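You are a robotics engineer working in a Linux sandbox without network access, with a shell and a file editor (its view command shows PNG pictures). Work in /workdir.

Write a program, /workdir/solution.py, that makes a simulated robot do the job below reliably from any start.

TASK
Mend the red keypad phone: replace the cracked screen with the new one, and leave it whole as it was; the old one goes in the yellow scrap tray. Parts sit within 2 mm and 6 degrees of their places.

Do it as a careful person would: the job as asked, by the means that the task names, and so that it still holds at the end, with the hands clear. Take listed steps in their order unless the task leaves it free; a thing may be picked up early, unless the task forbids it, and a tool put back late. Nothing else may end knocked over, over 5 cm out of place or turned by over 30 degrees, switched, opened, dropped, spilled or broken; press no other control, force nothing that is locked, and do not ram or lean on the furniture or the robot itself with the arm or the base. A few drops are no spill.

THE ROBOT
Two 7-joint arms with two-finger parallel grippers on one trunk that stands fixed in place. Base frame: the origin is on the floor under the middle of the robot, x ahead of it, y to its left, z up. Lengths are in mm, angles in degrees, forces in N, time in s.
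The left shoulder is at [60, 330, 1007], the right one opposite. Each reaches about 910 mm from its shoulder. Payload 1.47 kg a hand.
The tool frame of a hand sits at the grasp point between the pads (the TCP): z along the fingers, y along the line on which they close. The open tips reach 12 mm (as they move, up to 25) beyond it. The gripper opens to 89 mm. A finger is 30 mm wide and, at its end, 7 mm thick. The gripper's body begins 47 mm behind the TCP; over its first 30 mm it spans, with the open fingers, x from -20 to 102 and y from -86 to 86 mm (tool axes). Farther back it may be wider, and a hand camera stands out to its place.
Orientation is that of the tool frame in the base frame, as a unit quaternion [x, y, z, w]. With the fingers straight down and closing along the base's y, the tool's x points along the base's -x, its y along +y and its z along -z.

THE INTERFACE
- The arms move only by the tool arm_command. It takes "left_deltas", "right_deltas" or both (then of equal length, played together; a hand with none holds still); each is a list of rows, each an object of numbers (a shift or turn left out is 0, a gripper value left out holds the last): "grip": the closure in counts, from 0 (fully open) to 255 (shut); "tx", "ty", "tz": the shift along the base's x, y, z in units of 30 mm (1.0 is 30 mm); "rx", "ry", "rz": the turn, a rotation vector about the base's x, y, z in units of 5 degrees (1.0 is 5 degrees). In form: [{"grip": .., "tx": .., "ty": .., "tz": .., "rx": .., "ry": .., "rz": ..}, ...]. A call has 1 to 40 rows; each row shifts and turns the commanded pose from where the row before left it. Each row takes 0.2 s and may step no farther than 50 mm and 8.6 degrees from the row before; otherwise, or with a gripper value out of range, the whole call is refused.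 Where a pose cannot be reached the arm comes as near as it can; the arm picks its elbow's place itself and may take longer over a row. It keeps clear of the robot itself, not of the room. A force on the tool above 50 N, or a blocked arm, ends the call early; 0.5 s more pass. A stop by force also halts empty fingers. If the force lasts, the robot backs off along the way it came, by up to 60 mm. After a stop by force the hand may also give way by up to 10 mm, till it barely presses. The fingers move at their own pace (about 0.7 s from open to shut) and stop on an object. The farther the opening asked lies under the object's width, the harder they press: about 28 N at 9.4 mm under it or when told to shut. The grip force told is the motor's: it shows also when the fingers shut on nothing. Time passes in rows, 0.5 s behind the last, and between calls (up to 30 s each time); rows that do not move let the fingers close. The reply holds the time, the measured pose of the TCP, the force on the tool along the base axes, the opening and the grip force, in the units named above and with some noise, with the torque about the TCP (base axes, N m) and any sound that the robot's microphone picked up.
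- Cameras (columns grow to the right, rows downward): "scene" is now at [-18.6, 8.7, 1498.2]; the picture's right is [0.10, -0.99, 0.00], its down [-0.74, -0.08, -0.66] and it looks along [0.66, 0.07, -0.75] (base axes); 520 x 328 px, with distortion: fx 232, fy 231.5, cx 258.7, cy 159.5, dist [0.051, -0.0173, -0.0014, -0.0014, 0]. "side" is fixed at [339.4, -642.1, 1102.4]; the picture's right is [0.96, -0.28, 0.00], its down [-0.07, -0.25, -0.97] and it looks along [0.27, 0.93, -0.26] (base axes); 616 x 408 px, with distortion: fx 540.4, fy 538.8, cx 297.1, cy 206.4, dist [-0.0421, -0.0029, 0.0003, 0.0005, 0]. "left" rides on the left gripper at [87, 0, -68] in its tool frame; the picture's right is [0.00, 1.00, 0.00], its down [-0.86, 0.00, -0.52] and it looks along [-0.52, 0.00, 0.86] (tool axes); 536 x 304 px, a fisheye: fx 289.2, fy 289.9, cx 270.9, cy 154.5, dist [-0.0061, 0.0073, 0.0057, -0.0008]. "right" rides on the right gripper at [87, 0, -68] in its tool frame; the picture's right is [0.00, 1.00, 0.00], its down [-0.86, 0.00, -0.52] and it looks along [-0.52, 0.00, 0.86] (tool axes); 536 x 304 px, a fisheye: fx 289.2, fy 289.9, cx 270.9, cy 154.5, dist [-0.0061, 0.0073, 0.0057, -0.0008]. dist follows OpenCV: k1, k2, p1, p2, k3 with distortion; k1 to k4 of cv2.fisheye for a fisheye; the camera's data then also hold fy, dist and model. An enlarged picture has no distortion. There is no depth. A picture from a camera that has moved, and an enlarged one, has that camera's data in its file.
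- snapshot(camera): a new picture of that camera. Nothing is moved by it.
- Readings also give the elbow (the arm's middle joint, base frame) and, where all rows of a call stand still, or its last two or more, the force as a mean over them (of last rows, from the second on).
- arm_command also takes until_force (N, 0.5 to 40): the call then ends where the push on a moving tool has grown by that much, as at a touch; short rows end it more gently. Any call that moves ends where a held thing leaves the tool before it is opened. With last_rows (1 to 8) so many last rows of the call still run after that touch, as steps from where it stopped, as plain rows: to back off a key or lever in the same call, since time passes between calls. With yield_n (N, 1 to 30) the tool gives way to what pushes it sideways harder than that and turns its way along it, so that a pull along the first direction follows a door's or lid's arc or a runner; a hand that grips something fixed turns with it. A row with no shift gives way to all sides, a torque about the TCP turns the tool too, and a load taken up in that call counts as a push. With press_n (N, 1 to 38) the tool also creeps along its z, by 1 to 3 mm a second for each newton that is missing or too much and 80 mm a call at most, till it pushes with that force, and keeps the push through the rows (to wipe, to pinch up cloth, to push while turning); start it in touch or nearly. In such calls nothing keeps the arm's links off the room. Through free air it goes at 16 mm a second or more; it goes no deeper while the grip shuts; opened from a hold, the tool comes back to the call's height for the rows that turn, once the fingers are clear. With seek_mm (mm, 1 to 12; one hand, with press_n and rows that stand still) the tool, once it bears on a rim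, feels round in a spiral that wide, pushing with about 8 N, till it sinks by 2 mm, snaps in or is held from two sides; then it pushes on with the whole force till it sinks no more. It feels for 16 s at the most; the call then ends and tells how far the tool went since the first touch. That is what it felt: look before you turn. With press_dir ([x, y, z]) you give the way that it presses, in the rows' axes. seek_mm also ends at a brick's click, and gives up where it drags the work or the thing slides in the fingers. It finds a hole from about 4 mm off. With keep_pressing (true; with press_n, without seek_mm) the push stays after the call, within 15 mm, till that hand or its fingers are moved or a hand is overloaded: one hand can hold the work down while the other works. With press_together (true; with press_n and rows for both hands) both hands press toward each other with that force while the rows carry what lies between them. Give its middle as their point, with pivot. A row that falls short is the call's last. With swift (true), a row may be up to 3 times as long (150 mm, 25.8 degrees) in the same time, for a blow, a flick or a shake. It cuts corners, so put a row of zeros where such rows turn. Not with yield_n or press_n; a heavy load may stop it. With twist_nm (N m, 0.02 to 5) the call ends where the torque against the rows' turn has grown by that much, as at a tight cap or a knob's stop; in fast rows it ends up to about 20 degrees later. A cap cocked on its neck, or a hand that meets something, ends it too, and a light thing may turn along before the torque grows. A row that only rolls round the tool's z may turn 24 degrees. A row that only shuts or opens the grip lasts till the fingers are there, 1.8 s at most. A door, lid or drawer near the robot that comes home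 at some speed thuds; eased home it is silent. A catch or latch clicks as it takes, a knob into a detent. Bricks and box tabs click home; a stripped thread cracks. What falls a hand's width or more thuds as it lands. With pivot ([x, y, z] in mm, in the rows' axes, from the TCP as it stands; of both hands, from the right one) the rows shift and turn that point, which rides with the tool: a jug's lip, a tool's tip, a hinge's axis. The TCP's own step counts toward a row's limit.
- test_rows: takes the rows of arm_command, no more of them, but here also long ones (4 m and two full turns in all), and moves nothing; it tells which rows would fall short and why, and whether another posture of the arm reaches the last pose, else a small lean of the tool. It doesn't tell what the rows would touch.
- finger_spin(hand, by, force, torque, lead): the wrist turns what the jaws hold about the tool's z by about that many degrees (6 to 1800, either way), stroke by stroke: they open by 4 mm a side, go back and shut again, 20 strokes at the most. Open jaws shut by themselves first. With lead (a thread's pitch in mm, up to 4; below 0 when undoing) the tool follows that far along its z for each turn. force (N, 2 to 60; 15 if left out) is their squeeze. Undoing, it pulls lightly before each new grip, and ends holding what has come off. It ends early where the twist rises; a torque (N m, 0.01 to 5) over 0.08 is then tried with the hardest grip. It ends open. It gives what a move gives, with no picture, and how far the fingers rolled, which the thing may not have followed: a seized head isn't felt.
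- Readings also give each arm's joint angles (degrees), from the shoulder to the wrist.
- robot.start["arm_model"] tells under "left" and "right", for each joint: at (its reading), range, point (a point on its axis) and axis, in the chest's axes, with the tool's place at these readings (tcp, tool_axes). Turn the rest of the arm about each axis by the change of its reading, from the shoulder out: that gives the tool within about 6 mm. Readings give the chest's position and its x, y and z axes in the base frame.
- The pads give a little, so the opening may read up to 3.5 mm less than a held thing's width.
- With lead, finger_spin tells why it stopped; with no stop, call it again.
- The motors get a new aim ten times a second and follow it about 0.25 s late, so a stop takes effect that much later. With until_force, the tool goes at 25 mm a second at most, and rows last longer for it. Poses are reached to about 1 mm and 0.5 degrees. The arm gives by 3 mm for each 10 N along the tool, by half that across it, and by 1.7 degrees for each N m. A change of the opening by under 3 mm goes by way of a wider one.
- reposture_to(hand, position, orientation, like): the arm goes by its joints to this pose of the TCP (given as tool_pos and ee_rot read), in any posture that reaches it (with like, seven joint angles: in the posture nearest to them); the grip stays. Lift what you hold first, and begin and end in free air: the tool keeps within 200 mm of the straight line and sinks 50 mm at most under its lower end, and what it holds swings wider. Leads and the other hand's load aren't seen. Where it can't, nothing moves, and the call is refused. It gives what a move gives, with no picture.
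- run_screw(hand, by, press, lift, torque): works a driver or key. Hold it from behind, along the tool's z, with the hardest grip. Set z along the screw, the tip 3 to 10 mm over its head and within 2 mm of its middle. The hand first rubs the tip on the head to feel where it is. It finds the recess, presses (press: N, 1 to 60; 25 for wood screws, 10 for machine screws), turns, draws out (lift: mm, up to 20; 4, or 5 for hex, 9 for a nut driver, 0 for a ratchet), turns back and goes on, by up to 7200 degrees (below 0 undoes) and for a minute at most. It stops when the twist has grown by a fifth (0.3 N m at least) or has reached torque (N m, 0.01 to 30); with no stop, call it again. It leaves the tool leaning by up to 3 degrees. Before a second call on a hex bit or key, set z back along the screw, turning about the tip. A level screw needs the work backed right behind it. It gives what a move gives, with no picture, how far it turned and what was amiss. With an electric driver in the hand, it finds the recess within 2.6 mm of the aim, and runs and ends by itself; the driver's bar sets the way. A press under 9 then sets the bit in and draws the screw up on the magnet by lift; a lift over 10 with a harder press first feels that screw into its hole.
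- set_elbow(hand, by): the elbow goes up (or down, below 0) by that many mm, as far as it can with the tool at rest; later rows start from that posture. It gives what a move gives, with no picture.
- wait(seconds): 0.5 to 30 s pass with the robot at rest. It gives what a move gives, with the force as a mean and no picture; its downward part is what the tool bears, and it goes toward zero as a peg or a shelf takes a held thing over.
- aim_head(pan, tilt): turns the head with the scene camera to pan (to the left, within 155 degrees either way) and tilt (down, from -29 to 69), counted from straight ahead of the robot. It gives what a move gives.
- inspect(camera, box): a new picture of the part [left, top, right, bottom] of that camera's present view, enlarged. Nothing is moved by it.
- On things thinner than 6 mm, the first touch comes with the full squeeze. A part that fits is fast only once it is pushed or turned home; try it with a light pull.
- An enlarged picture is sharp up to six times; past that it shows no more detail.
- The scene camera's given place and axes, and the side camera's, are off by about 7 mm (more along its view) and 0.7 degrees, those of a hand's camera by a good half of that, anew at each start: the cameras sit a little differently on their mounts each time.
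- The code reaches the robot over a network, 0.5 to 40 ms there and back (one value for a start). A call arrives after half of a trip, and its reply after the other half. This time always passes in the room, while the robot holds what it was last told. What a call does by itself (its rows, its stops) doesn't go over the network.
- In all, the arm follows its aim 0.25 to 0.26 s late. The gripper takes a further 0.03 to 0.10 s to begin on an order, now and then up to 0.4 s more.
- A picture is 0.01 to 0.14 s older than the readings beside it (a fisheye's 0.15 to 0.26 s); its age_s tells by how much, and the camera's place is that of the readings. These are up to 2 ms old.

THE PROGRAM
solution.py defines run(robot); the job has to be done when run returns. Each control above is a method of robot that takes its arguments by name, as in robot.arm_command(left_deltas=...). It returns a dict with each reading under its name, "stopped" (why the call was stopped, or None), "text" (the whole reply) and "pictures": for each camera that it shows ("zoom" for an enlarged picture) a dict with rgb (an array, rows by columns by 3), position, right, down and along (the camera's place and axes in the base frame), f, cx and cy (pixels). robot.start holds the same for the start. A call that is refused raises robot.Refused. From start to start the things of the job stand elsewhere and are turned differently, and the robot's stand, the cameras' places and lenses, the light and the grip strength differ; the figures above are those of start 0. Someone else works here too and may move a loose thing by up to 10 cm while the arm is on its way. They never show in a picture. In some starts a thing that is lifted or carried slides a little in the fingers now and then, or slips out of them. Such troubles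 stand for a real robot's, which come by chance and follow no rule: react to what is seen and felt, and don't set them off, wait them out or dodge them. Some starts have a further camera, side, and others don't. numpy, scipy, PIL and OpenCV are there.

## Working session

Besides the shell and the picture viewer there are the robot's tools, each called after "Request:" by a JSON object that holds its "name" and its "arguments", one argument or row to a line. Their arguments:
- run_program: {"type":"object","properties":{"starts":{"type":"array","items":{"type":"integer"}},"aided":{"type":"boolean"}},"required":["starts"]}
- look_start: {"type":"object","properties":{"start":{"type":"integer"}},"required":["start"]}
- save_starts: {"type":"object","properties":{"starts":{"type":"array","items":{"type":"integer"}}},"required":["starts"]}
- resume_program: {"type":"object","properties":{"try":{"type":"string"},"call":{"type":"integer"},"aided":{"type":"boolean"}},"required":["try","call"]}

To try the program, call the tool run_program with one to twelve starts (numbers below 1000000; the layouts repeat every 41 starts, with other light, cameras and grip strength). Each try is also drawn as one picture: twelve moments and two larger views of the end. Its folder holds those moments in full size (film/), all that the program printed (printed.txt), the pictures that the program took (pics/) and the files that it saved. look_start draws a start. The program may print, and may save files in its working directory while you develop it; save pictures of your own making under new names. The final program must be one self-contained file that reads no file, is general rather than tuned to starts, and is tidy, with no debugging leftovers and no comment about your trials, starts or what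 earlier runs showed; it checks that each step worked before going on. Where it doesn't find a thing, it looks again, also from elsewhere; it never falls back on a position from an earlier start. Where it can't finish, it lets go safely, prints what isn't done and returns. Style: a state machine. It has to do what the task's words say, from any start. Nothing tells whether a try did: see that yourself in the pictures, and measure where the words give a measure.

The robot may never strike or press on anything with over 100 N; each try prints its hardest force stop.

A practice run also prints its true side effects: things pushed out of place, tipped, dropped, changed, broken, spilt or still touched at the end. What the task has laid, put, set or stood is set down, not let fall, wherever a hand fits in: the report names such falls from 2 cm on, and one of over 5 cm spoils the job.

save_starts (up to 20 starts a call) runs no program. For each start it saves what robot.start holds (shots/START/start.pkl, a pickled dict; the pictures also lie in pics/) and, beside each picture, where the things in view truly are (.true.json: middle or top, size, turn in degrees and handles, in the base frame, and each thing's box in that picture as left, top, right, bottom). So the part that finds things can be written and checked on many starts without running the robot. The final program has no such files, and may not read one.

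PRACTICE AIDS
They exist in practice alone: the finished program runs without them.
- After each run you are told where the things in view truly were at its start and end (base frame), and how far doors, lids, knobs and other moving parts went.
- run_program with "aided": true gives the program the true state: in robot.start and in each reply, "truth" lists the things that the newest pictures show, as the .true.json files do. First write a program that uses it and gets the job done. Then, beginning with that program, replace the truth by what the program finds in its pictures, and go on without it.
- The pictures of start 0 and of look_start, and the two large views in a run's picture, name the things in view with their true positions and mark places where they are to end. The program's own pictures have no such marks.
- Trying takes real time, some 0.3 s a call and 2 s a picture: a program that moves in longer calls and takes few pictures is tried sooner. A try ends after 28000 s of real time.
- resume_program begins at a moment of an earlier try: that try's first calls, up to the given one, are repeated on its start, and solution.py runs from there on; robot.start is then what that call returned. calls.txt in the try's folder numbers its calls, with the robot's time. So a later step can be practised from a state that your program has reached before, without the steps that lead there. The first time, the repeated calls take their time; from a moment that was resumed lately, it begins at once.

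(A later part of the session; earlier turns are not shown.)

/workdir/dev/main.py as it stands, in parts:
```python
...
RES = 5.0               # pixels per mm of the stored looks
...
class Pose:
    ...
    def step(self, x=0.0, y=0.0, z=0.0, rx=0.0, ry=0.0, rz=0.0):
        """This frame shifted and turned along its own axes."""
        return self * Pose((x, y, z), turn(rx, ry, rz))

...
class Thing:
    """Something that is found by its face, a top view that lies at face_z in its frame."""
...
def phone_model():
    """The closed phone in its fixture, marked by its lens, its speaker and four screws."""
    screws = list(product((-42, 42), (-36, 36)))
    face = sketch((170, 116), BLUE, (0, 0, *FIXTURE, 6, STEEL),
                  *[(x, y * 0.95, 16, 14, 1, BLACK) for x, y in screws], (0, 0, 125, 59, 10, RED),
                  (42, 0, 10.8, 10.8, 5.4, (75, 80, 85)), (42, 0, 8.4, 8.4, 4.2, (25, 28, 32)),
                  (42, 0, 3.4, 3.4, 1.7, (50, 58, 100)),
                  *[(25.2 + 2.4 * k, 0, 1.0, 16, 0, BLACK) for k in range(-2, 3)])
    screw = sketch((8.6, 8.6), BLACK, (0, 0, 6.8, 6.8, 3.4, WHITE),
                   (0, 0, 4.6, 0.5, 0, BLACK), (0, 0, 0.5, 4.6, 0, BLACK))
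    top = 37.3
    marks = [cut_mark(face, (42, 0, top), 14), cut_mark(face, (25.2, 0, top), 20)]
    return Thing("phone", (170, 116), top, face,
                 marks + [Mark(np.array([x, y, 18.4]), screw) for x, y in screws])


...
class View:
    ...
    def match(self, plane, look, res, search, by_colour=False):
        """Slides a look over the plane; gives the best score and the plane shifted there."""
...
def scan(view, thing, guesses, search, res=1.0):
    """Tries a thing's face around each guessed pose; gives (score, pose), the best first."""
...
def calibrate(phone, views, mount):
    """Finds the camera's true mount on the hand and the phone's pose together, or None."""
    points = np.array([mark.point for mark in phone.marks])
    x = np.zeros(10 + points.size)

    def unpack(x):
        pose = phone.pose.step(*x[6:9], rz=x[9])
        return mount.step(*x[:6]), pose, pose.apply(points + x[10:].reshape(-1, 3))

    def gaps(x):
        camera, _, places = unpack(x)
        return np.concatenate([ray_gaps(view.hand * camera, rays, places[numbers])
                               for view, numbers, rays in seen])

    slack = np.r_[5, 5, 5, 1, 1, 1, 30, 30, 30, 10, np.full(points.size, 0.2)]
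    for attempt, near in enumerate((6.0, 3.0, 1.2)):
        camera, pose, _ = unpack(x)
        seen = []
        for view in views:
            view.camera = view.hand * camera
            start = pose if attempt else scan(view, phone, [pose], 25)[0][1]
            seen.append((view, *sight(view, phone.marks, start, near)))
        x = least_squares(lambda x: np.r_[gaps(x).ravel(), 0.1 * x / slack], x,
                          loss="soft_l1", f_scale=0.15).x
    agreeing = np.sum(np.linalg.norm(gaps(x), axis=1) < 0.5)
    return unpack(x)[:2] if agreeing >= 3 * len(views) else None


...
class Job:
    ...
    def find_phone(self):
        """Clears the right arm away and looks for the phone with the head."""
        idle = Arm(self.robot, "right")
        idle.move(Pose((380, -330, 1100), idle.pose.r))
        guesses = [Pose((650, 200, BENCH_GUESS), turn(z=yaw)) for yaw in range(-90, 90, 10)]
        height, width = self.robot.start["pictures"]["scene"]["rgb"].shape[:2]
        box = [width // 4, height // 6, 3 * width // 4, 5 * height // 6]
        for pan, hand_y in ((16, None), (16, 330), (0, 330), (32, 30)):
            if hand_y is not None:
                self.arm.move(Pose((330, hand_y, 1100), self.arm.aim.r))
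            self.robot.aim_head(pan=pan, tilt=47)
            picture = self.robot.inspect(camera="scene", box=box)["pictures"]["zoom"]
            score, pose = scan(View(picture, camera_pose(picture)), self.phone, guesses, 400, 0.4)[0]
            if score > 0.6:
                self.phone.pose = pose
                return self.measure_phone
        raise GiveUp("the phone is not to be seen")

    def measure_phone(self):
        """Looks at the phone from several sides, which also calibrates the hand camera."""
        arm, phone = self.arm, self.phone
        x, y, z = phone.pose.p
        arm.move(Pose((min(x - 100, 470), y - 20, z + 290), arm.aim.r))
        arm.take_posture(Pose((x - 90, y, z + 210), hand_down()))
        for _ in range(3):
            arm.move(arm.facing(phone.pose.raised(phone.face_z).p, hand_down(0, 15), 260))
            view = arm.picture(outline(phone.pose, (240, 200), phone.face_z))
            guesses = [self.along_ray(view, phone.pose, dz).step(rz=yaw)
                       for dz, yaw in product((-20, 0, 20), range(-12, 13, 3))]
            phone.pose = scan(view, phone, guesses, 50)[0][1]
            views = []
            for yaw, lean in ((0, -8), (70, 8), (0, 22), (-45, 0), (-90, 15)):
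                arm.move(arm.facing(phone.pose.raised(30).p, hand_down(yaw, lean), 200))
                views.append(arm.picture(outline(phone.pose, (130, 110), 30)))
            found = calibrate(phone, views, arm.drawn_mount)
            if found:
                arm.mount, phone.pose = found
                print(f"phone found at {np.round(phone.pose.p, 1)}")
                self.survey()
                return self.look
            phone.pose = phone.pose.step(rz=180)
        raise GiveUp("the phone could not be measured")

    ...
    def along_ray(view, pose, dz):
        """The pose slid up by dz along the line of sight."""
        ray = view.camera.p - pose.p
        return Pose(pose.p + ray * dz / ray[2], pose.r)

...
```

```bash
    if r: print('    hold', self.grip.tool.offset(self.held.inv()), 'w', self.arm.width, 'gf', self.arm.squeeze, 'seat', self.seat.offset(self.part.pose) if self.goal == 'phone' else '')
    return r
Job.check_hold = _check
def _wrap(name):
    f = getattr(Job, name)
    def g(self):
        print('== %s t=%.0f elbow_y<=%.0f' % (name, _ST['t'], _ST['ey']), _ST.get('j', '')); _ST['ey'] = -1e9
        if name == 'judge': print('    pose', _ps(self.part.pose), 'seat', self.seat.offset(self.part.pose) if self.goal == 'phone' else '')
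        return f(self)
    setattr(Job, name, g)
for _s in 'find_phone measure_phone look learn search judge grasp lift set_down scrap insert step_back release recover finish'.split(): _wrap(_s)
_run = run
def run(robot):
    try: _run(robot)
    finally: pickle.dump(_REC, open('rec.pkl', 'wb')); print('END', _ST['t'], len(_REC))
EOF
cat > mk.sh <<'EOF'
#!/bin/bash
cd /workdir; cat dev/main.py "$@" > solution.py; python3 -c "import ast;ast.parse(open('solution.py').read())"
EOF
./mk.sh dev/dbg.py
cat > t.py <<'EOF'
import sys,pickle,glob,json,time; sys.path.insert(0,'dev')
from main import *
np.set_printoptions(precision=1, suppress=True, linewidth=200)
ph=phone_model()
for s in range(20):
    d=pickle.load(open(f'shots/{s}/start.pkl','rb')); p=d['pictures']['scene']
    c=[t['centre'] for t in json.load(open(glob.glob(f'shots/{s}/pics/*scene.true.json')[0]))['things'] if t['name']=='red battery cover']
    t=time.time()
    r=scan(View(p,camera_pose(p)),ph,[Pose((650, 200, BENCH_GUESS), turn(z=yaw)) for yaw in range(-90, 90, 10)],400,0.4)
    oth=[x for x in r if np.linalg.norm(x[1].p-r[0][1].p)>60]
    print(s,'%.2f'%r[0][0],r[0][1].p-c[0] if c else None,round(r[0][1].yaw),'next %.2f'%oth[0][0] if oth else '', '%.1fs'%(time.time()-t))
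EOF
python3 t.py
```

```text
0 0.72 [-50.2   5.5 -28. ] 0  0.7s
1 0.72 [-21.8  12.4 -28. ] 0  0.8s
2 0.69 [-19.2  -0.9 -28. ] 0  0.8s
3 0.70 [-23.9  -1.9 -28. ] 0  0.8s
4 0.69 [-18.7   1.1 -28. ] 0 next 0.37 0.7s
5 0.75 [-19.2   8.1 -28. ] 0  0.7s
6 0.71 [-20.7 -15.8 -28. ] 0  0.7s
7 0.70 [-37.8   0.6 -28. ] 0  0.7s
8 0.71 [-35.6  -4.3 -28. ] 0  0.7s
9 0.73 [-21.6  -4.1 -28. ] 0  0.7s
10 0.69 [-20.2   3.4 -28. ] 0  0.7s
11 0.71 [-20.5  -0.7 -28. ] 0  0.7s
12 0.64 [-25.5 -14.5 -28. ] 0 next 0.44 0.8s
13 0.73 [-15.2  -8.9 -28. ] 0  0.7s
14 0.69 [-18.3  11.9 -28. ] 0  0.8s
15 0.71 [ -2.6  -5.2 -28. ] 0  0.8s
16 0.71 [-15.2  14.3 -28. ] 0  0.8s
17 0.73 [-30.2   1.  -28. ] 0  0.7s
18 0.72 [-19.8   4.6 -28. ] 0  0.7s
19 0.74 [ -7.7   9.6 -28. ] 0 next 0.37 0.8s
```

```bash
cd /workdir && python3 - <<'EOF'
s=open('dev/main.py').read()
s=s.replace('''    return Thing("phone", (170, 116), top, face,''','''    return Thing("phone", (170, 116), 20.0, face,''')
s=s.replace('''    for attempt, near in enumerate((6.0, 3.0, 1.2)):
        camera, pose, _ = unpack(x)
        seen = []
        for view in views:
            view.camera = view.hand * camera
            start = pose if attempt else scan(view, phone, [pose], 25)[0][1]
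''','''    lens = phone.marks[0]
    for attempt, near in enumerate((3.0, 8.0, 4.0, 1.2)):
        camera, pose, _ = unpack(x)
        seen = []
        for view in views:
            view.camera = view.hand * camera
            start = pose if attempt else view.match(
                pose.step(*lens.point), lens.look, RES, 25)[1].step(*-lens.point)
''')
s=s.replace('''            guesses = [self.along_ray(view, phone.pose, dz).step(rz=yaw)
                       for dz, yaw in product((-20, 0, 20), range(-12, 13, 3))]
            phone.pose = scan(view, phone, guesses, 50)[0][1]
''','''            guesses = [phone.pose.step(rz=yaw) for yaw in range(-12, 13, 3)]
            phone.pose = scan(view, phone, guesses, 60)[0][1]
''')
s=s.replace("if score > 0.6:","if score > 0.55:")
open('dev/main.py','w').write(s)
EOF
./mk.sh dev/dbg.py; python3 t.py | cut -c1-60 | head -20
```

```text
0 0.71 [-35.6   9.1 -28. ] 0  0.7s
1 0.70 [ -6.7  16.4 -28. ] 0  0.7s
2 0.67 [ -6.8   4.6 -28. ] 0  0.7s
3 0.68 [ -8.9   3.4 -28. ] 0  0.7s
4 0.68 [ -2.7   3.8 -28. ] 0 next 0.35 0.6s
5 0.72 [ -6.7  11.5 -28. ] 0  0.6s
6 0.70 [ -6.3 -12.1 -28. ] 0  0.6s
7 0.69 [-22.7   4.5 -28. ] 0  0.6s
8 0.70 [-20.5   0.  -28. ] 0  0.6s
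9 0.71 [ -8.8  -1.4 -28. ] 0  0.6s
10 0.67 [ -5.9   8.2 -28. ] 0  0.6s
11 0.69 [ -5.6   3.8 -28. ] 0  0.7s
12 0.63 [-10.   -9.1 -28. ] 0 next 0.46 0.7s
13 0.71 [ -3.   -5.1 -28. ] 0  0.6s
14 0.66 [ -4.6  15.8 -28. ] 0  0.6s
15 0.69 [ 10.7   0.3 -28. ] 0  0.7s
16 0.69 [ -1.8  17.9 -28. ] 0  0.7s
17 0.71 [-14.7   4.4 -28. ] 0  0.7s
18 0.71 [ -4.8   8.  -28. ] 0  0.7s
19 0.72 [  4.9  13.1 -28. ] 0  0.6s
```

Request:
{"name": "run_program", "arguments": {
  "starts": [0],
  "aided": true
}}

```text
start 0: the program ran to its end; ended at 619 s after 594 calls; force stops 0; side effects: none; picture: runs/021_start0/film.png
truly, at the start (base frame, mm): new screen middle [560.0, -54.0, 749.0], turned -73.0 degrees; red front shell middle [700.0, 160.0, 760.0], turned -90.0 degrees; red battery cover middle [700.0, 160.0, 768.0], turned -90.0 degrees; yellow scrap tray top [681.0, 33.0, 744.0], turned 88.0 degrees; kitchen scale middle [600.0, -250.0, 787.0], turned -90.0 degrees; kitchen scale tare button middle [514.0, -305.0, 797.0], slid to -0.0 (shut 0.0, open 2.0); yellow scrap tray middle [681.0, 33.0, 752.0], turned 88.0 degrees
truly, at the end (base frame, mm): new screen middle [560.0, -54.0, 749.0], turned -73.0 degrees; green keypad board middle [549.0, 283.0, 743.0], turned -90.0 degrees; small white battery middle [578.0, 219.0, 743.0], turned -90.0 degrees; red front shell middle [700.0, 160.0, 760.0], turned -90.0 degrees; black inner frame middle [683.0, 350.0, 748.0], turned -90.0 degrees; red battery cover middle [684.0, 268.0, 749.0], turned -90.0 degrees; cracked screen middle [484.0, -11.0, 742.0], turned -90.0 degrees; yellow scrap tray top [681.0, 33.0, 744.0], turned 88.0 degrees; yellow scrap tray middle [681.0, 33.0, 752.0], turned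 88.0 degrees; kitchen scale middle [600.0, -250.0, 787.0], turned -90.0 degrees; kitchen scale tare button middle [514.0, -305.0, 797.0], slid to -0.0 (shut 0.0, open 2.0); second left small parts cabinet drawer middle [804.0, -230.0, 953.0], slid to 0.0 (shut 0.0, open 125.0); third left small parts cabinet drawer middle [804.0, -230.0, 880.0], slid to 0.0 (shut 0.0, open 125.0); bottom left small parts cabinet drawer middle [804.0, -230.0, 807.0], slid to 0.0 (shut 0.0, open 125.0); top left drawer middle [575.0, -316.0, 649.0], slid to 0.0 (shut 0.0, open 280.0)
truly, parts that move: kitchen scale tare button slides from 0 (shut) to 2 (open) mm: -0 at the start, -0 to -0 on the way, -0 at the end; top left drawer slides from 0 (shut) to 280 (open) mm: 0 at the start, 0 to 0 on the way, 0 at the end; lower left drawer slides from 0 (shut) to 280 (open) mm: 0 at the start, 0 to 0 on the way, 0 at the end; second left small parts cabinet drawer slides from 0 (shut) to 125 (open) mm: 0 at the start, 0 to 0 on the way, 0 at the end; third left small parts cabinet drawer slides from 0 (shut) to 125 (open) mm: 0 at the start, 0 to 0 on the way, 0 at the end; bottom left small parts cabinet drawer slides from 0 (shut) to 125 (open) mm: 0 at the start, 0 to 0 on the way, 0 at the end
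far: 116 N', 'stops so far: 9']
      ! t=607.1 [451.4 -14.2 842. ] F [0.4, -0.7, -0.3] w 44.1 ['hardest press of base, trunk or arm so far: 116 N', 'stops so far: 9']
      ! t=608.1 [451.2 -14.3 841.7] F [0.1, 0.2, -0.1] w 44.1 ['hardest press of base, trunk or arm so far: 116 N', 'stops so far: 9']
    scan locate cracked screen 0.91 [483.44 -10.59 739.7 ] r[0.   0.   0.55]
    scan locate cracked screen 0.92 [483.45 -10.55 739.7 ] r[0.   0.   0.55]
    fit locate 1 [122] [483.61 -10.54 739.85] r[0.26 0.05 0.64] d [0.17 0.01 0.15 0.26 0.05 0.1 ]
      ! t=610.8 [449.9   9.9 840.7] F [-0.3, -0.2, -0.7] w 44.1 ['the left upper arm leant on something, up to 44 N', 'hardest press of base, trunk or arm so far: 116 N', 'stops so far: 10', 'stopped in row 3 (left hand): the arm was blocked (upper arm on something outside); the commanded pose is now the measured one']
      ! t=611.8 [449.7   9.8 840.7] F [-1.3, -0.1, 0.2] w 44.1 ['hardest press of base, trunk or arm so far: 116 N', 'stops so far: 10']
    fit locate 2 [122, 123] [483.83 -10.59 740.7 ] r[ 0.05 -1.02  0.72] d [ 0.22 -0.05  0.86 -0.22 -1.07  0.08]
== judge t=612 elbow_y<=427 [148.9, -70.4, -87.9, 120.4, -82.2, 81.6, 89.9]
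    pose [483.83 -10.59 740.7 ] r[ 0.05 -1.02  0.72] seat 
      ! t=614.0 [460.3   9.7 868.7] F [0.8, -0.5, 1.6] w 44.1 ['the left upper arm leant on something, up to 27 N', 'hardest press of base, trunk or arm so far: 116 N', 'stops so far: 11', 'stopped in row 3 (left hand): the arm was blocked (upper arm on something outside); the commanded pose is now the measured one']
      ! t=615.0 [460.1   9.5 868.6] F [0.0, 0.2, 1.0] w 44.1 ['hardest press of base, trunk or arm so far: 116 N', 'stops so far: 11']
    scan find_tray scrap tray 0.49 [673.38  35.88 740.26] r[0.   0.   0.31]
giving up: the scrap tray is not to be seen
not done: cracked screen to the tray
not done: new screen to the phone
not done: board to the phone
not done: inner frame to the phone
not done: battery to the phone
not done: cover to the phone
      ! t=616.9 [460.7   9.7 909.2] F [0.4, -0.6, 0.3] w 44.1 ['hardest press of base, trunk or arm so far: 116 N', 'stops so far: 11']
      ! t=618.6 [470.2  11.6 917.9] F [-0.1, -0.7, -0.2] w 44.1 ['the left upper arm leant on something, up to 53 N', 'hardest press of base, trunk or arm so far: 116 N', 'stops so far: 12', 'stopped in row 2 (left hand): the arm was blocked (upper arm on something outside); the commanded pose is now the measured one']
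END 618.6 125
```

```bash
cd /workdir; cat mk.sh; wc dev/main.py dev/dbg.py; cat dev/main.py | sed -n 1,520p
```

```text
#!/bin/bash
cd /workdir; cat dev/main.py "$@" > solution.py; python3 -c "import ast;ast.parse(open('solution.py').read())"
 1000  5126 44882 dev/main.py
   66   410  3376 dev/dbg.py
 1066  5536 48258 total
"""Mends the keypad phone: takes it apart, swaps the screen and closes it again.

The left hand does the work. Its camera is calibrated on the phone's fixture and learns each
part's look while the part still sits in the phone. With that look the part is later found
on the bench, measured in the fingers and checked in its seat.

Lengths are in mm, angles in degrees, forces in N. The phone's frame has its origin on the
bench under the phone's middle and x toward the lens; a part's frame has the same axes, with
its origin in the middle of the part's underside.
"""
from dataclasses import dataclass, field
from itertools import product

import cv2
import numpy as np
from scipy.optimize import least_squares
from scipy.spatial.transform import Rotation

BENCH_GUESS = 740.0     # usual bench height; only starts the search, the true one is measured
RES = 5.0               # pixels per mm of the stored looks
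TOUCH = 2.5             # force that counts as a touch
SNAP_PUSH = 14.0        # force that sends a snap fit home
SNAP_PULL = 2.5         # light pull that a closed snap fit withstands
SQUEEZE = 10.0          # how far under a part's width the fingers are told to close
CLEARANCE = 8.0         # a carried part's gap over the highest thing in its way
TRAY_RIM, TRAY_FLOOR, TRAY_INSIDE = 25.0, 4.0, 100.0
FIXTURE = (150.0, 100.0)
MOST_TRIES = 12         # grasps allowed for one step


class GiveUp(Exception):
    """The job cannot be finished; the message tells why."""


# ------------------------------------------------------------------------------- geometry

def turn(x=0.0, y=0.0, z=0.0):
    return Rotation.from_rotvec(np.radians([x, y, z]))


def hand_down(yaw=0.0, lean=0.0):
    """Fingers down. At yaw 0 the camera is on the far side; lean swings the fingers toward it."""
    return turn(z=yaw) * turn(y=-lean) * turn(x=180)


def tip_reach(opening):
    """How far the fingertips stand beyond the TCP at this opening."""
    return float(np.interp(opening, [0, 19, 33, 44, 54, 65, 75, 89],
                           [24.6, 25.2, 24.7, 23.6, 22.3, 20.1, 17.4, 12.2]))


class Pose:
    """A rigid frame: position p and rotation r."""

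    def __init__(self, p=(0, 0, 0), r=None):
        self.p = np.array(p, float)
        self.r = Rotation.identity() if r is None else r

    def __mul__(self, other):
        return Pose(self.apply(other.p), self.r * other.r)

    def inv(self):
        return Pose(-self.r.inv().apply(self.p), self.r.inv())

    def apply(self, points):
        return np.asarray(points, float) @ self.r.as_matrix().T + self.p

    def step(self, x=0.0, y=0.0, z=0.0, rx=0.0, ry=0.0, rz=0.0):
        """This frame shifted and turned along its own axes."""
        return self * Pose((x, y, z), turn(rx, ry, rz))

    def raised(self, dz):
        return Pose(self.p + (0, 0, dz), self.r)

    def at_height(self, z):
        return self.raised(z - self.p[2])

    def level(self):
        return Pose(self.p, turn(z=self.yaw))

    def offset(self, other):
        """The step that leads from this frame to the other."""
        between = self.inv() * other
        return np.r_[between.p, np.degrees(between.r.as_rotvec())]

    @property
    def yaw(self):
        x, y, _ = self.r.apply([1, 0, 0])
        return float(np.degrees(np.arctan2(y, x)))


def outline(pose, size, z=0.0):
    """The corners of a rectangle that lies in the frame at height z."""
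    return pose.apply([(a * size[0] / 2, b * size[1] / 2, z)
                       for a, b in ((1, 1), (1, -1), (-1, -1), (-1, 1))])


# --------------------------------------------------------------------------------- models

@dataclass
class Grip:
    """A way to hold a part; tip is where the fingertips' lowest edge goes, in its frame."""
    tip: tuple
    width: float
    opening: float
    yaw: float = 0.0
    lean: float = 0.0

    @property
    def tool(self):
        r = hand_down(self.yaw, self.lean)
        edge = (-15 * np.sign(self.lean), 0, tip_reach(self.width))
        return Pose(self.tip - r.apply(edge), r)

    def reversed(self):
        return Grip(self.tip, self.width, self.opening, self.yaw + 180, -self.lean)


@dataclass
class Mark:
    """A small patch of a thing's look, at a known point of its frame."""
    point: np.ndarray
    look: np.ndarray


@dataclass
class Thing:
    """Something that is found by its face, a top view that lies at face_z in its frame."""
    name: str
    size: tuple
    face_z: float
    face: np.ndarray = None
    marks: list = field(default_factory=list)
    pose: Pose = None


@dataclass
class Part(Thing):
    """A part of the phone. It is seated with the first of its grips only."""
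    seat: tuple = (0, 0, 0)     # its place in the phone's frame
    grips: tuple = ()
    areas: tuple = ()           # (x, y, z, length, width) of flat areas that bear marks
    lead: float = 0.0           # height over the seat from which it can touch the phone
    snaps: bool = False
    latched: bool = False


def sketch(size, ground, *boxes):
    """Paints rounded boxes (x, y, length, width, radius, colour) on a plain ground."""
    x, y = np.meshgrid(*[(np.arange(int(s * RES)) - (int(s * RES) - 1) / 2) / RES for s in size],
                       indexing="ij")
    image = np.ones(x.shape + (3,)) * ground
    for cx, cy, length, width, radius, colour in boxes:
        dx, dy = abs(x - cx) - length / 2 + radius, abs(y - cy) - width / 2 + radius
        outside = np.hypot(dx.clip(0), dy.clip(0)) + np.maximum(dx, dy).clip(max=0) - radius
        image += np.clip(0.5 - outside / 0.35, 0, 1)[..., None] * (colour - image)
    return image.astype(np.float32)


def cut_mark(face, point, side):
    centre = [(face.shape[k] - 1) / 2 + point[k] * RES for k in (1, 0)]
    return Mark(np.array(point, float), cv2.getRectSubPix(face, (int(side * RES),) * 2, centre))


BLUE, RED, YELLOW = (110, 170, 210), (200, 55, 50), (225, 195, 35)
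BLACK, STEEL, WHITE = (40, 42, 45), (180, 190, 195), (225, 232, 235)


def phone_model():
    """The closed phone in its fixture, marked by its lens, its speaker and four screws."""
    screws = list(product((-42, 42), (-36, 36)))
    face = sketch((170, 116), BLUE, (0, 0, *FIXTURE, 6, STEEL),
                  *[(x, y * 0.95, 16, 14, 1, BLACK) for x, y in screws], (0, 0, 125, 59, 10, RED),
                  (42, 0, 10.8, 10.8, 5.4, (75, 80, 85)), (42, 0, 8.4, 8.4, 4.2, (25, 28, 32)),
                  (42, 0, 3.4, 3.4, 1.7, (50, 58, 100)),
                  *[(25.2 + 2.4 * k, 0, 1.0, 16, 0, BLACK) for k in range(-2, 3)])
    screw = sketch((8.6, 8.6), BLACK, (0, 0, 6.8, 6.8, 3.4, WHITE),
                   (0, 0, 4.6, 0.5, 0, BLACK), (0, 0, 0.5, 4.6, 0, BLACK))
    top = 37.3
    marks = [cut_mark(face, (42, 0, top), 14), cut_mark(face, (25.2, 0, top), 20)]
    return Thing("phone", (170, 116), 20.0, face,
                 marks + [Mark(np.array([x, y, 18.4]), screw) for x, y in screws])


def tray_model():
    return Thing("scrap tray", (110, 110), 16.0,
                 sketch((134, 134), BLUE, (0, 0, 110, 110, 10, YELLOW)))


def screen_model(name):
    """A screen goes in held by its ends, with the hand leaning so that only a corner of each
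    fingertip dips between the posts of the shell."""
    return Part(name, (44, 36, 5), 4.9, seat=(23, 0, 16), lead=6,
                grips=(Grip((0, 8, 0.8), 44, 51, -90, 15), Grip((0, 0, 0.8), 36, 44)),
                areas=((0, 0, 4.9, 34, 24),))


def new_screen_model():
    """The new screen is known by its green label and its orange ribbon."""
    part = screen_model("new screen")
    part.face = sketch((42, 34), WHITE, (14, 0, 4.4, 24, 0, (160, 166, 172)),
                       (0, 0, 11.4, 20, 1.6, (70, 190, 105)), (0, 0, 4.4, 15, 0, (160, 215, 180)),
                       (-17, 0, 11, 18, 0, (215, 130, 55)), (-13.3, 0, 2.3, 13.4, 0, (240, 215, 135)))
    part.marks = [cut_mark(part.face, (x, y, 4.9), 5.6)
                  for x, y in product((5.4, -5.4), (-10, 10))]
    part.marks += [cut_mark(part.face, (-12.5, y, 4.9), 8) for y in (-8, 8)]
    return part


def layer_models():
    """The parts over the screen, from the outside in."""
    def along(z, width, opening):
        return tuple(Grip((x, 0, z), width, opening) for x in (0, 25, -25))

    return [
        Part("cover", (125, 59, 18.3), 18.3, seat=(0, 0, 19), lead=15, snaps=True,
             grips=along(5, 59, 74), areas=((33, 0, 18.3, 32, 20),)),
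        Part("battery", (52, 34, 6), 6, seat=(-14, 0, 29), lead=7,
             grips=(Grip((0, 0, 2), 34, 44), Grip((0, 0, 2), 52, 60, -90)),
             areas=((12, 0, 6, 18, 24), (-9, 0, 6, 22, 24))),
        Part("inner frame", (120, 54, 16), 14, seat=(0, 0, 17), lead=12, snaps=True,
             grips=along(5.5, 54, 68), areas=((32, 0, 16, 32, 26), (-14, 0, 12, 34, 24))),
        Part("board", (110, 44, 5), 2.5, seat=(0, 0, 22), lead=8,
             grips=(Grip((7, -2, 1.8), 26, 35), Grip((12, -2, 1.8), 26, 38), Grip((0, 0, -2), 44, 52)),
             areas=((11, -2, 4, 20, 16), (41, -8, 1.6, 16, 16), (-39, 0, 1.6, 8, 24))),
    ]


# --------------------------------------------------------------------------------- vision

class View:
    """An enlarged (distortion-free) picture with the pose of its camera."""

    def __init__(self, picture, camera, hand=None):
        self.camera, self.hand = camera, hand
        self.lens = np.array([[picture["f"], 0, picture["cx"]],
                              [0, picture.get("fy", picture["f"]), picture["cy"]], [0, 0, 1]])
        self.blurred = {0: np.asarray(picture["rgb"], np.float32)}

    def flatten(self, plane, shape, res):
        """The picture as it falls on the plane: rows along its x, columns along its y."""
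        local = self.camera.inv() * plane
        axes = local.r.as_matrix() / res
        corner = local.p - axes[:, :2] @ ((np.array(shape[:2]) - 1) / 2)
        blur = int(self.lens[0, 0] / np.linalg.norm(local.p) / res / 1.4)
        if blur not in self.blurred:
            self.blurred[blur] = cv2.GaussianBlur(self.blurred[0], (0, 0), 0.7 * blur)
        return cv2.warpPerspective(
            self.blurred[blur], self.lens @ np.c_[axes[:, 1], axes[:, 0], corner],
            (int(shape[1]), int(shape[0])), flags=cv2.INTER_CUBIC | cv2.WARP_INVERSE_MAP,
            borderValue=(90, 90, 90))

    def match(self, plane, look, res, search, by_colour=False):
        """Slides a look over the plane; gives the best score and the plane shifted there."""
        margin = int(np.ceil(search * res))
        seen = self.flatten(plane, np.add(look.shape[:2], 2 * margin), res)
        if by_colour:
            scores = cv2.matchTemplate(seen.reshape(len(seen), -1), look.reshape(len(look), -1),
                                       cv2.TM_CCOEFF_NORMED)[:, ::3]
        else:
            scores = cv2.matchTemplate(seen, look, cv2.TM_CCOEFF_NORMED)
        i, j = np.unravel_index(np.argmax(scores[1:-1, 1:-1]), np.subtract(scores.shape, 2))
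        shift = []
        for k, (low, mid, high) in ((i, scores[i:i + 3, j + 1]), (j, scores[i + 1, j:j + 3])):
            between = np.clip((high - low) / max(4 * mid - 2 * low - 2 * high, 1e-6), -1, 1)
            shift.append((k + 1 + between - margin) / res)
        return float(scores[i + 1, j + 1]), plane.step(*shift)


def scan(view, thing, guesses, search, res=1.0):
    """Tries a thing's face around each guessed pose; gives (score, pose), the best first."""
    shape = [int(round(n * res / RES)) for n in thing.face.shape[1::-1]]
    face = cv2.resize(thing.face, shape, interpolation=cv2.INTER_AREA)
    hits = [view.match(guess.step(z=thing.face_z), face, res, search, True) for guess in guesses]
    return sorted(((score, plane.step(z=-thing.face_z)) for score, plane in hits),
                  key=lambda hit: -hit[0])


def sight(view, marks, pose, search):
    """The marks that show near where the pose puts them: their numbers and camera rays."""
    numbers, rays = [], []
    for number, mark in enumerate(marks):
        score, plane = view.match(pose.step(*mark.point), mark.look, RES, search)
        if score > 0.72:
            ray = view.camera.inv().apply(plane.p)
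            numbers.append(number)
            rays.append(ray / np.linalg.norm(ray))
    return numbers, np.reshape(rays, (-1, 3))


def ray_gaps(camera, rays, points):
    """By how much each of a camera's rays misses its point."""
    return np.cross(rays, camera.inv().apply(points))[:, :2]


def fit(thing, guess, views, search, slack=(20,) * 6):
    """The pose that lays a thing's marks on what the views show, or None if they don't show it.

    slack tells how far the pose is expected to be from the guess along each of its six steps.
    """
    points = np.array([mark.point for mark in thing.marks])
    step = np.zeros(6)
    for attempt, near in enumerate((2.5, 2.0, 1.0)):
        pose = guess.step(*step)
        seen = [(view, *sight(view, thing.marks, pose if attempt == 2 else
                              scan(view, thing, [pose], search, 2.0)[0][1], near)) for view in views]

        def gaps(step):
            return [ray_gaps(view.camera, rays, guess.step(*step).apply(points[numbers]))
                    for view, numbers, rays in seen]

        step = least_squares(lambda s: np.r_[np.concatenate(gaps(s)).ravel(), 0.1 * s / slack],
                             step, loss="soft_l1", f_scale=0.15).x
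    agreeing = min(np.sum(np.linalg.norm(gap, axis=1) < 0.6) for gap in gaps(step))
    return guess.step(*step) if agreeing >= max(3, 0.45 * len(points)) else None


def learn_look(part, pose, views):
    """Takes a part's face and marks from views of it at a known pose."""
    first = views[0]
    part.face = first.flatten(pose.step(z=part.face_z), (np.array(part.size[:2]) - 3) * RES, RES)
    part.marks = []
    for *middle, length, width in part.areas:
        area = first.flatten(pose.step(*middle), (length * RES, width * RES), RES).mean(axis=2)
        corners = cv2.goodFeaturesToTrack(area, 8, 0.06, 6 * RES, blockSize=13)
        for column, row in [] if corners is None else corners[:, 0]:
            point = np.add(middle, (row / RES - length / 2, column / RES - width / 2, 0))
            mark = Mark(point, first.flatten(pose.step(*point), (9 * RES, 9 * RES), RES))
            rays = [sight(view, [mark], pose, 2.0)[1] for view in views]
            if all(len(ray) for ray in rays):
                found = least_squares(lambda p: np.ravel(
                    [ray_gaps(v.camera, ray, pose.apply([p])) for v, ray in zip(views, rays)]), point)
                if np.abs(found.fun).max() < 0.3:
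                    part.marks.append(Mark(found.x, mark.look))


def calibrate(phone, views, mount):
    """Finds the camera's true mount on the hand and the phone's pose together, or None."""
    points = np.array([mark.point for mark in phone.marks])
    x = np.zeros(10 + points.size)

    def unpack(x):
        pose = phone.pose.step(*x[6:9], rz=x[9])
        return mount.step(*x[:6]), pose, pose.apply(points + x[10:].reshape(-1, 3))

    def gaps(x):
        camera, _, places = unpack(x)
        return np.concatenate([ray_gaps(view.hand * camera, rays, places[numbers])
                               for view, numbers, rays in seen])

    slack = np.r_[5, 5, 5, 1, 1, 1, 30, 30, 30, 10, np.full(points.size, 0.2)]
    lens = phone.marks[0]
    for attempt, near in enumerate((3.0, 8.0, 4.0, 1.2)):
        camera, pose, _ = unpack(x)
        seen = []
        for view in views:
            view.camera = view.hand * camera
            start = pose if attempt else view.match(
                pose.step(*lens.point), lens.look, RES, 25)[1].step(*-lens.point)
            seen.append((view, *sight(view, phone.marks, start, near)))
        x = least_squares(lambda x: np.r_[gaps(x).ravel(), 0.1 * x / slack], x,
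                          loss="soft_l1", f_scale=0.15).x
    agreeing = np.sum(np.linalg.norm(gaps(x), axis=1) < 0.5)
    return unpack(x)[:2] if agreeing >= 3 * len(views) else None


def bare_bench(image):
    """Where a top view of the work area shows nothing but the bench."""
    logs = np.log(cv2.GaussianBlur(image, (0, 0), 1.5).clip(5))
    tint = logs - logs.mean(axis=2, keepdims=True)
    return np.linalg.norm(tint - np.median(tint, axis=(0, 1)), axis=2) < 0.17


def camera_pose(picture):
    axes = np.array([picture["right"], picture["down"], picture["along"]], float).T
    return Pose(picture["position"], Rotation.from_matrix(axes))


# ------------------------------------------------------------------------------------ arm

class Arm:
    """One arm with its gripper and its camera."""

    def __init__(self, robot, side):
        self.robot, self.side = robot, side
        self.note(robot.start)
        self.aim = self.pose
        self.optics = robot.start["pictures"][side]
        self.drawn_mount = self.mount = self.pose.inv() * camera_pose(self.optics)

    def note(self, reply):
        side = self.side
        self.pose = Pose(reply[side + "_tool_pos"], Rotation.from_quat(reply[side + "_ee_rot"]))
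        self.width, self.squeeze = reply[side + "_width"], reply[side + "_gripper_force"]
        self.stopped, self.text = reply["stopped"], reply["text"]

    def rows(self, start, goal, stride):
        """Equal rows between two poses; a wide turn goes the way that the wrist allows."""
        if abs(goal.yaw - start.yaw) > 150:
            middle = Pose((start.p + goal.p) / 2, hand_down((start.yaw + goal.yaw) / 2))
            return self.rows(start, middle, stride) + self.rows(middle, goal, stride)
        shift, twist = goal.p - start.p, np.degrees((goal.r * start.r.inv()).as_rotvec())
        count = max(1, int(np.ceil(max(np.linalg.norm(shift) / stride, np.linalg.norm(twist) / 8))))
        row = zip(("tx", "ty", "tz", "rx", "ry", "rz"), np.r_[shift / 30, twist / 5] / count)
        return [{key: float(value) for key, value in row}] * count

    def play(self, rows, **options):
        """Runs rows; False if they were cut short."""
        for first in range(0, len(rows), 40):
            self.note(self.robot.arm_command(**{self.side + "_deltas": rows[first:first + 40]},
                                             **options))
            if self.stopped or "out of reach" in self.text:
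                self.aim = self.pose
                return False
        return True

    def move(self, goal, stride=35.0, **options):
        rows = self.rows(self.aim, goal, stride)
        self.aim = goal
        return self.play(rows, **options)

    def rise(self, distance, stride=10.0, **options):
        return self.move(self.aim.raised(distance), stride, **options)

    def feel_down(self, distance, force=TOUCH, stride=1.0):
        """Goes down until the push has grown by the force; True if it has."""
        return not self.rise(-distance, stride, until_force=force)

    def align(self, goal):
        """Moves to a nearby pose and takes out what the joints' friction leaves."""
        self.move(goal, 4.0)
        for _ in range(5):
            shift, twist = goal.p - self.pose.p, (goal.r * self.pose.r.inv()).as_rotvec()
            if np.all(np.abs(shift) < (0.35, 0.35, 1.0)) and np.linalg.norm(twist) < np.radians(0.35):
                return
            nudge = Pose(goal.p + 0.6 * shift, Rotation.from_rotvec(0.6 * twist) * goal.r)
            if not self.play(self.rows(goal, nudge, 4.0)):
                return

    def can_reach(self, goal):
        reply = self.robot.test_rows(**{self.side + "_deltas": self.rows(self.aim, goal, 1000.0)})
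        return "short" not in reply["text"]

    def set_opening(self, opening):
        self.play([{"grip": int(round(255 * (1 - opening / 89)))}])

    def holds(self, width):
        return abs(self.width - width) < 3.5 and self.squeeze > 4

    def take_posture(self, goal):
        """Changes to a posture with the elbow drawn in, away from what stands at the side."""
        self.note(self.robot.reposture_to(hand=self.side, position=goal.p.tolist(),
                                          orientation=goal.r.as_quat().tolist(),
                                          like=[40, 35, -35, 90, 25, 60, 0]))
        self.aim = self.pose

    def facing(self, point, r, distance):
        """The hand pose that shows a point well clear of the fingers, from that distance."""
        slant = np.radians(22)
        ahead = self.mount.p + distance * np.array([-np.sin(slant), 0, np.cos(slant)])
        return Pose(point - r.apply(ahead), r)

    def picture(self, points):
        """A view of these points, taken once the hand has come to rest."""
        self.note(self.robot.wait(seconds=0.5))
        local = (self.pose * self.mount).inv().apply(points)
        radius = np.hypot(local[:, 0], local[:, 1]).clip(1e-6)
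        scale = self.optics["f"] * np.arctan2(radius, local[:, 2]) / radius
        pixels = local[:, :2] * scale[:, None] + (self.optics["cx"], self.optics["cy"])
        size = np.array(self.optics["rgb"].shape[1::-1])
        low = np.clip(pixels.min(axis=0), 0, size - 60)
        high = np.clip(pixels.max(axis=0), low + 60, size)
        reply = self.robot.inspect(camera=self.side, box=[int(v) for v in (*low, *high)])
        picture = reply["pictures"]["zoom"]
        hand = Pose(self.pose.p, camera_pose(picture).r * self.drawn_mount.r.inv())
        return View(picture, hand * self.mount, hand)


# ------------------------------------------------------------------------------------ job

class Job:
    """The state machine. Each state is a method that returns the next one."""

    AREA, AREA_MIDDLE = (350, 560), (-95, 0)    # the bench around the phone, in the phone's frame

    def __init__(self, robot):
        self.robot = robot
        self.arm = Arm(robot, "left")
        self.phone, self.tray = phone_model(), tray_model()
        layers, old, new = layer_models(), screen_model("cracked screen"), new_screen_model()
        self.parts = [*layers, old, new]
        self.steps = ([(part, "bench") for part in layers] + [(old, "tray")]
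                      + [(part, "phone") for part in (new, *reversed(layers))])
        self.done = 0
        self.tries = [0] * len(self.steps)
        self.failed_grips = []
        self.overview = self.bare = None    # the last view of the work area, and its free bench
        self.views = []                     # the last views of the part in work
        self.grip = self.held = None        # how it is held, and its pose in the tool's frame

    def run(self):
        state = self.find_phone
        try:
            while state:
                state = state()
        except (GiveUp, self.robot.Refused) as reason:
            self.give_up(reason)

    @property
    def part(self):
        return self.steps[self.done][0]

    @property
    def goal(self):
        return self.steps[self.done][1]

    @property
    def bench(self):
        return self.phone.pose.p[2]
```

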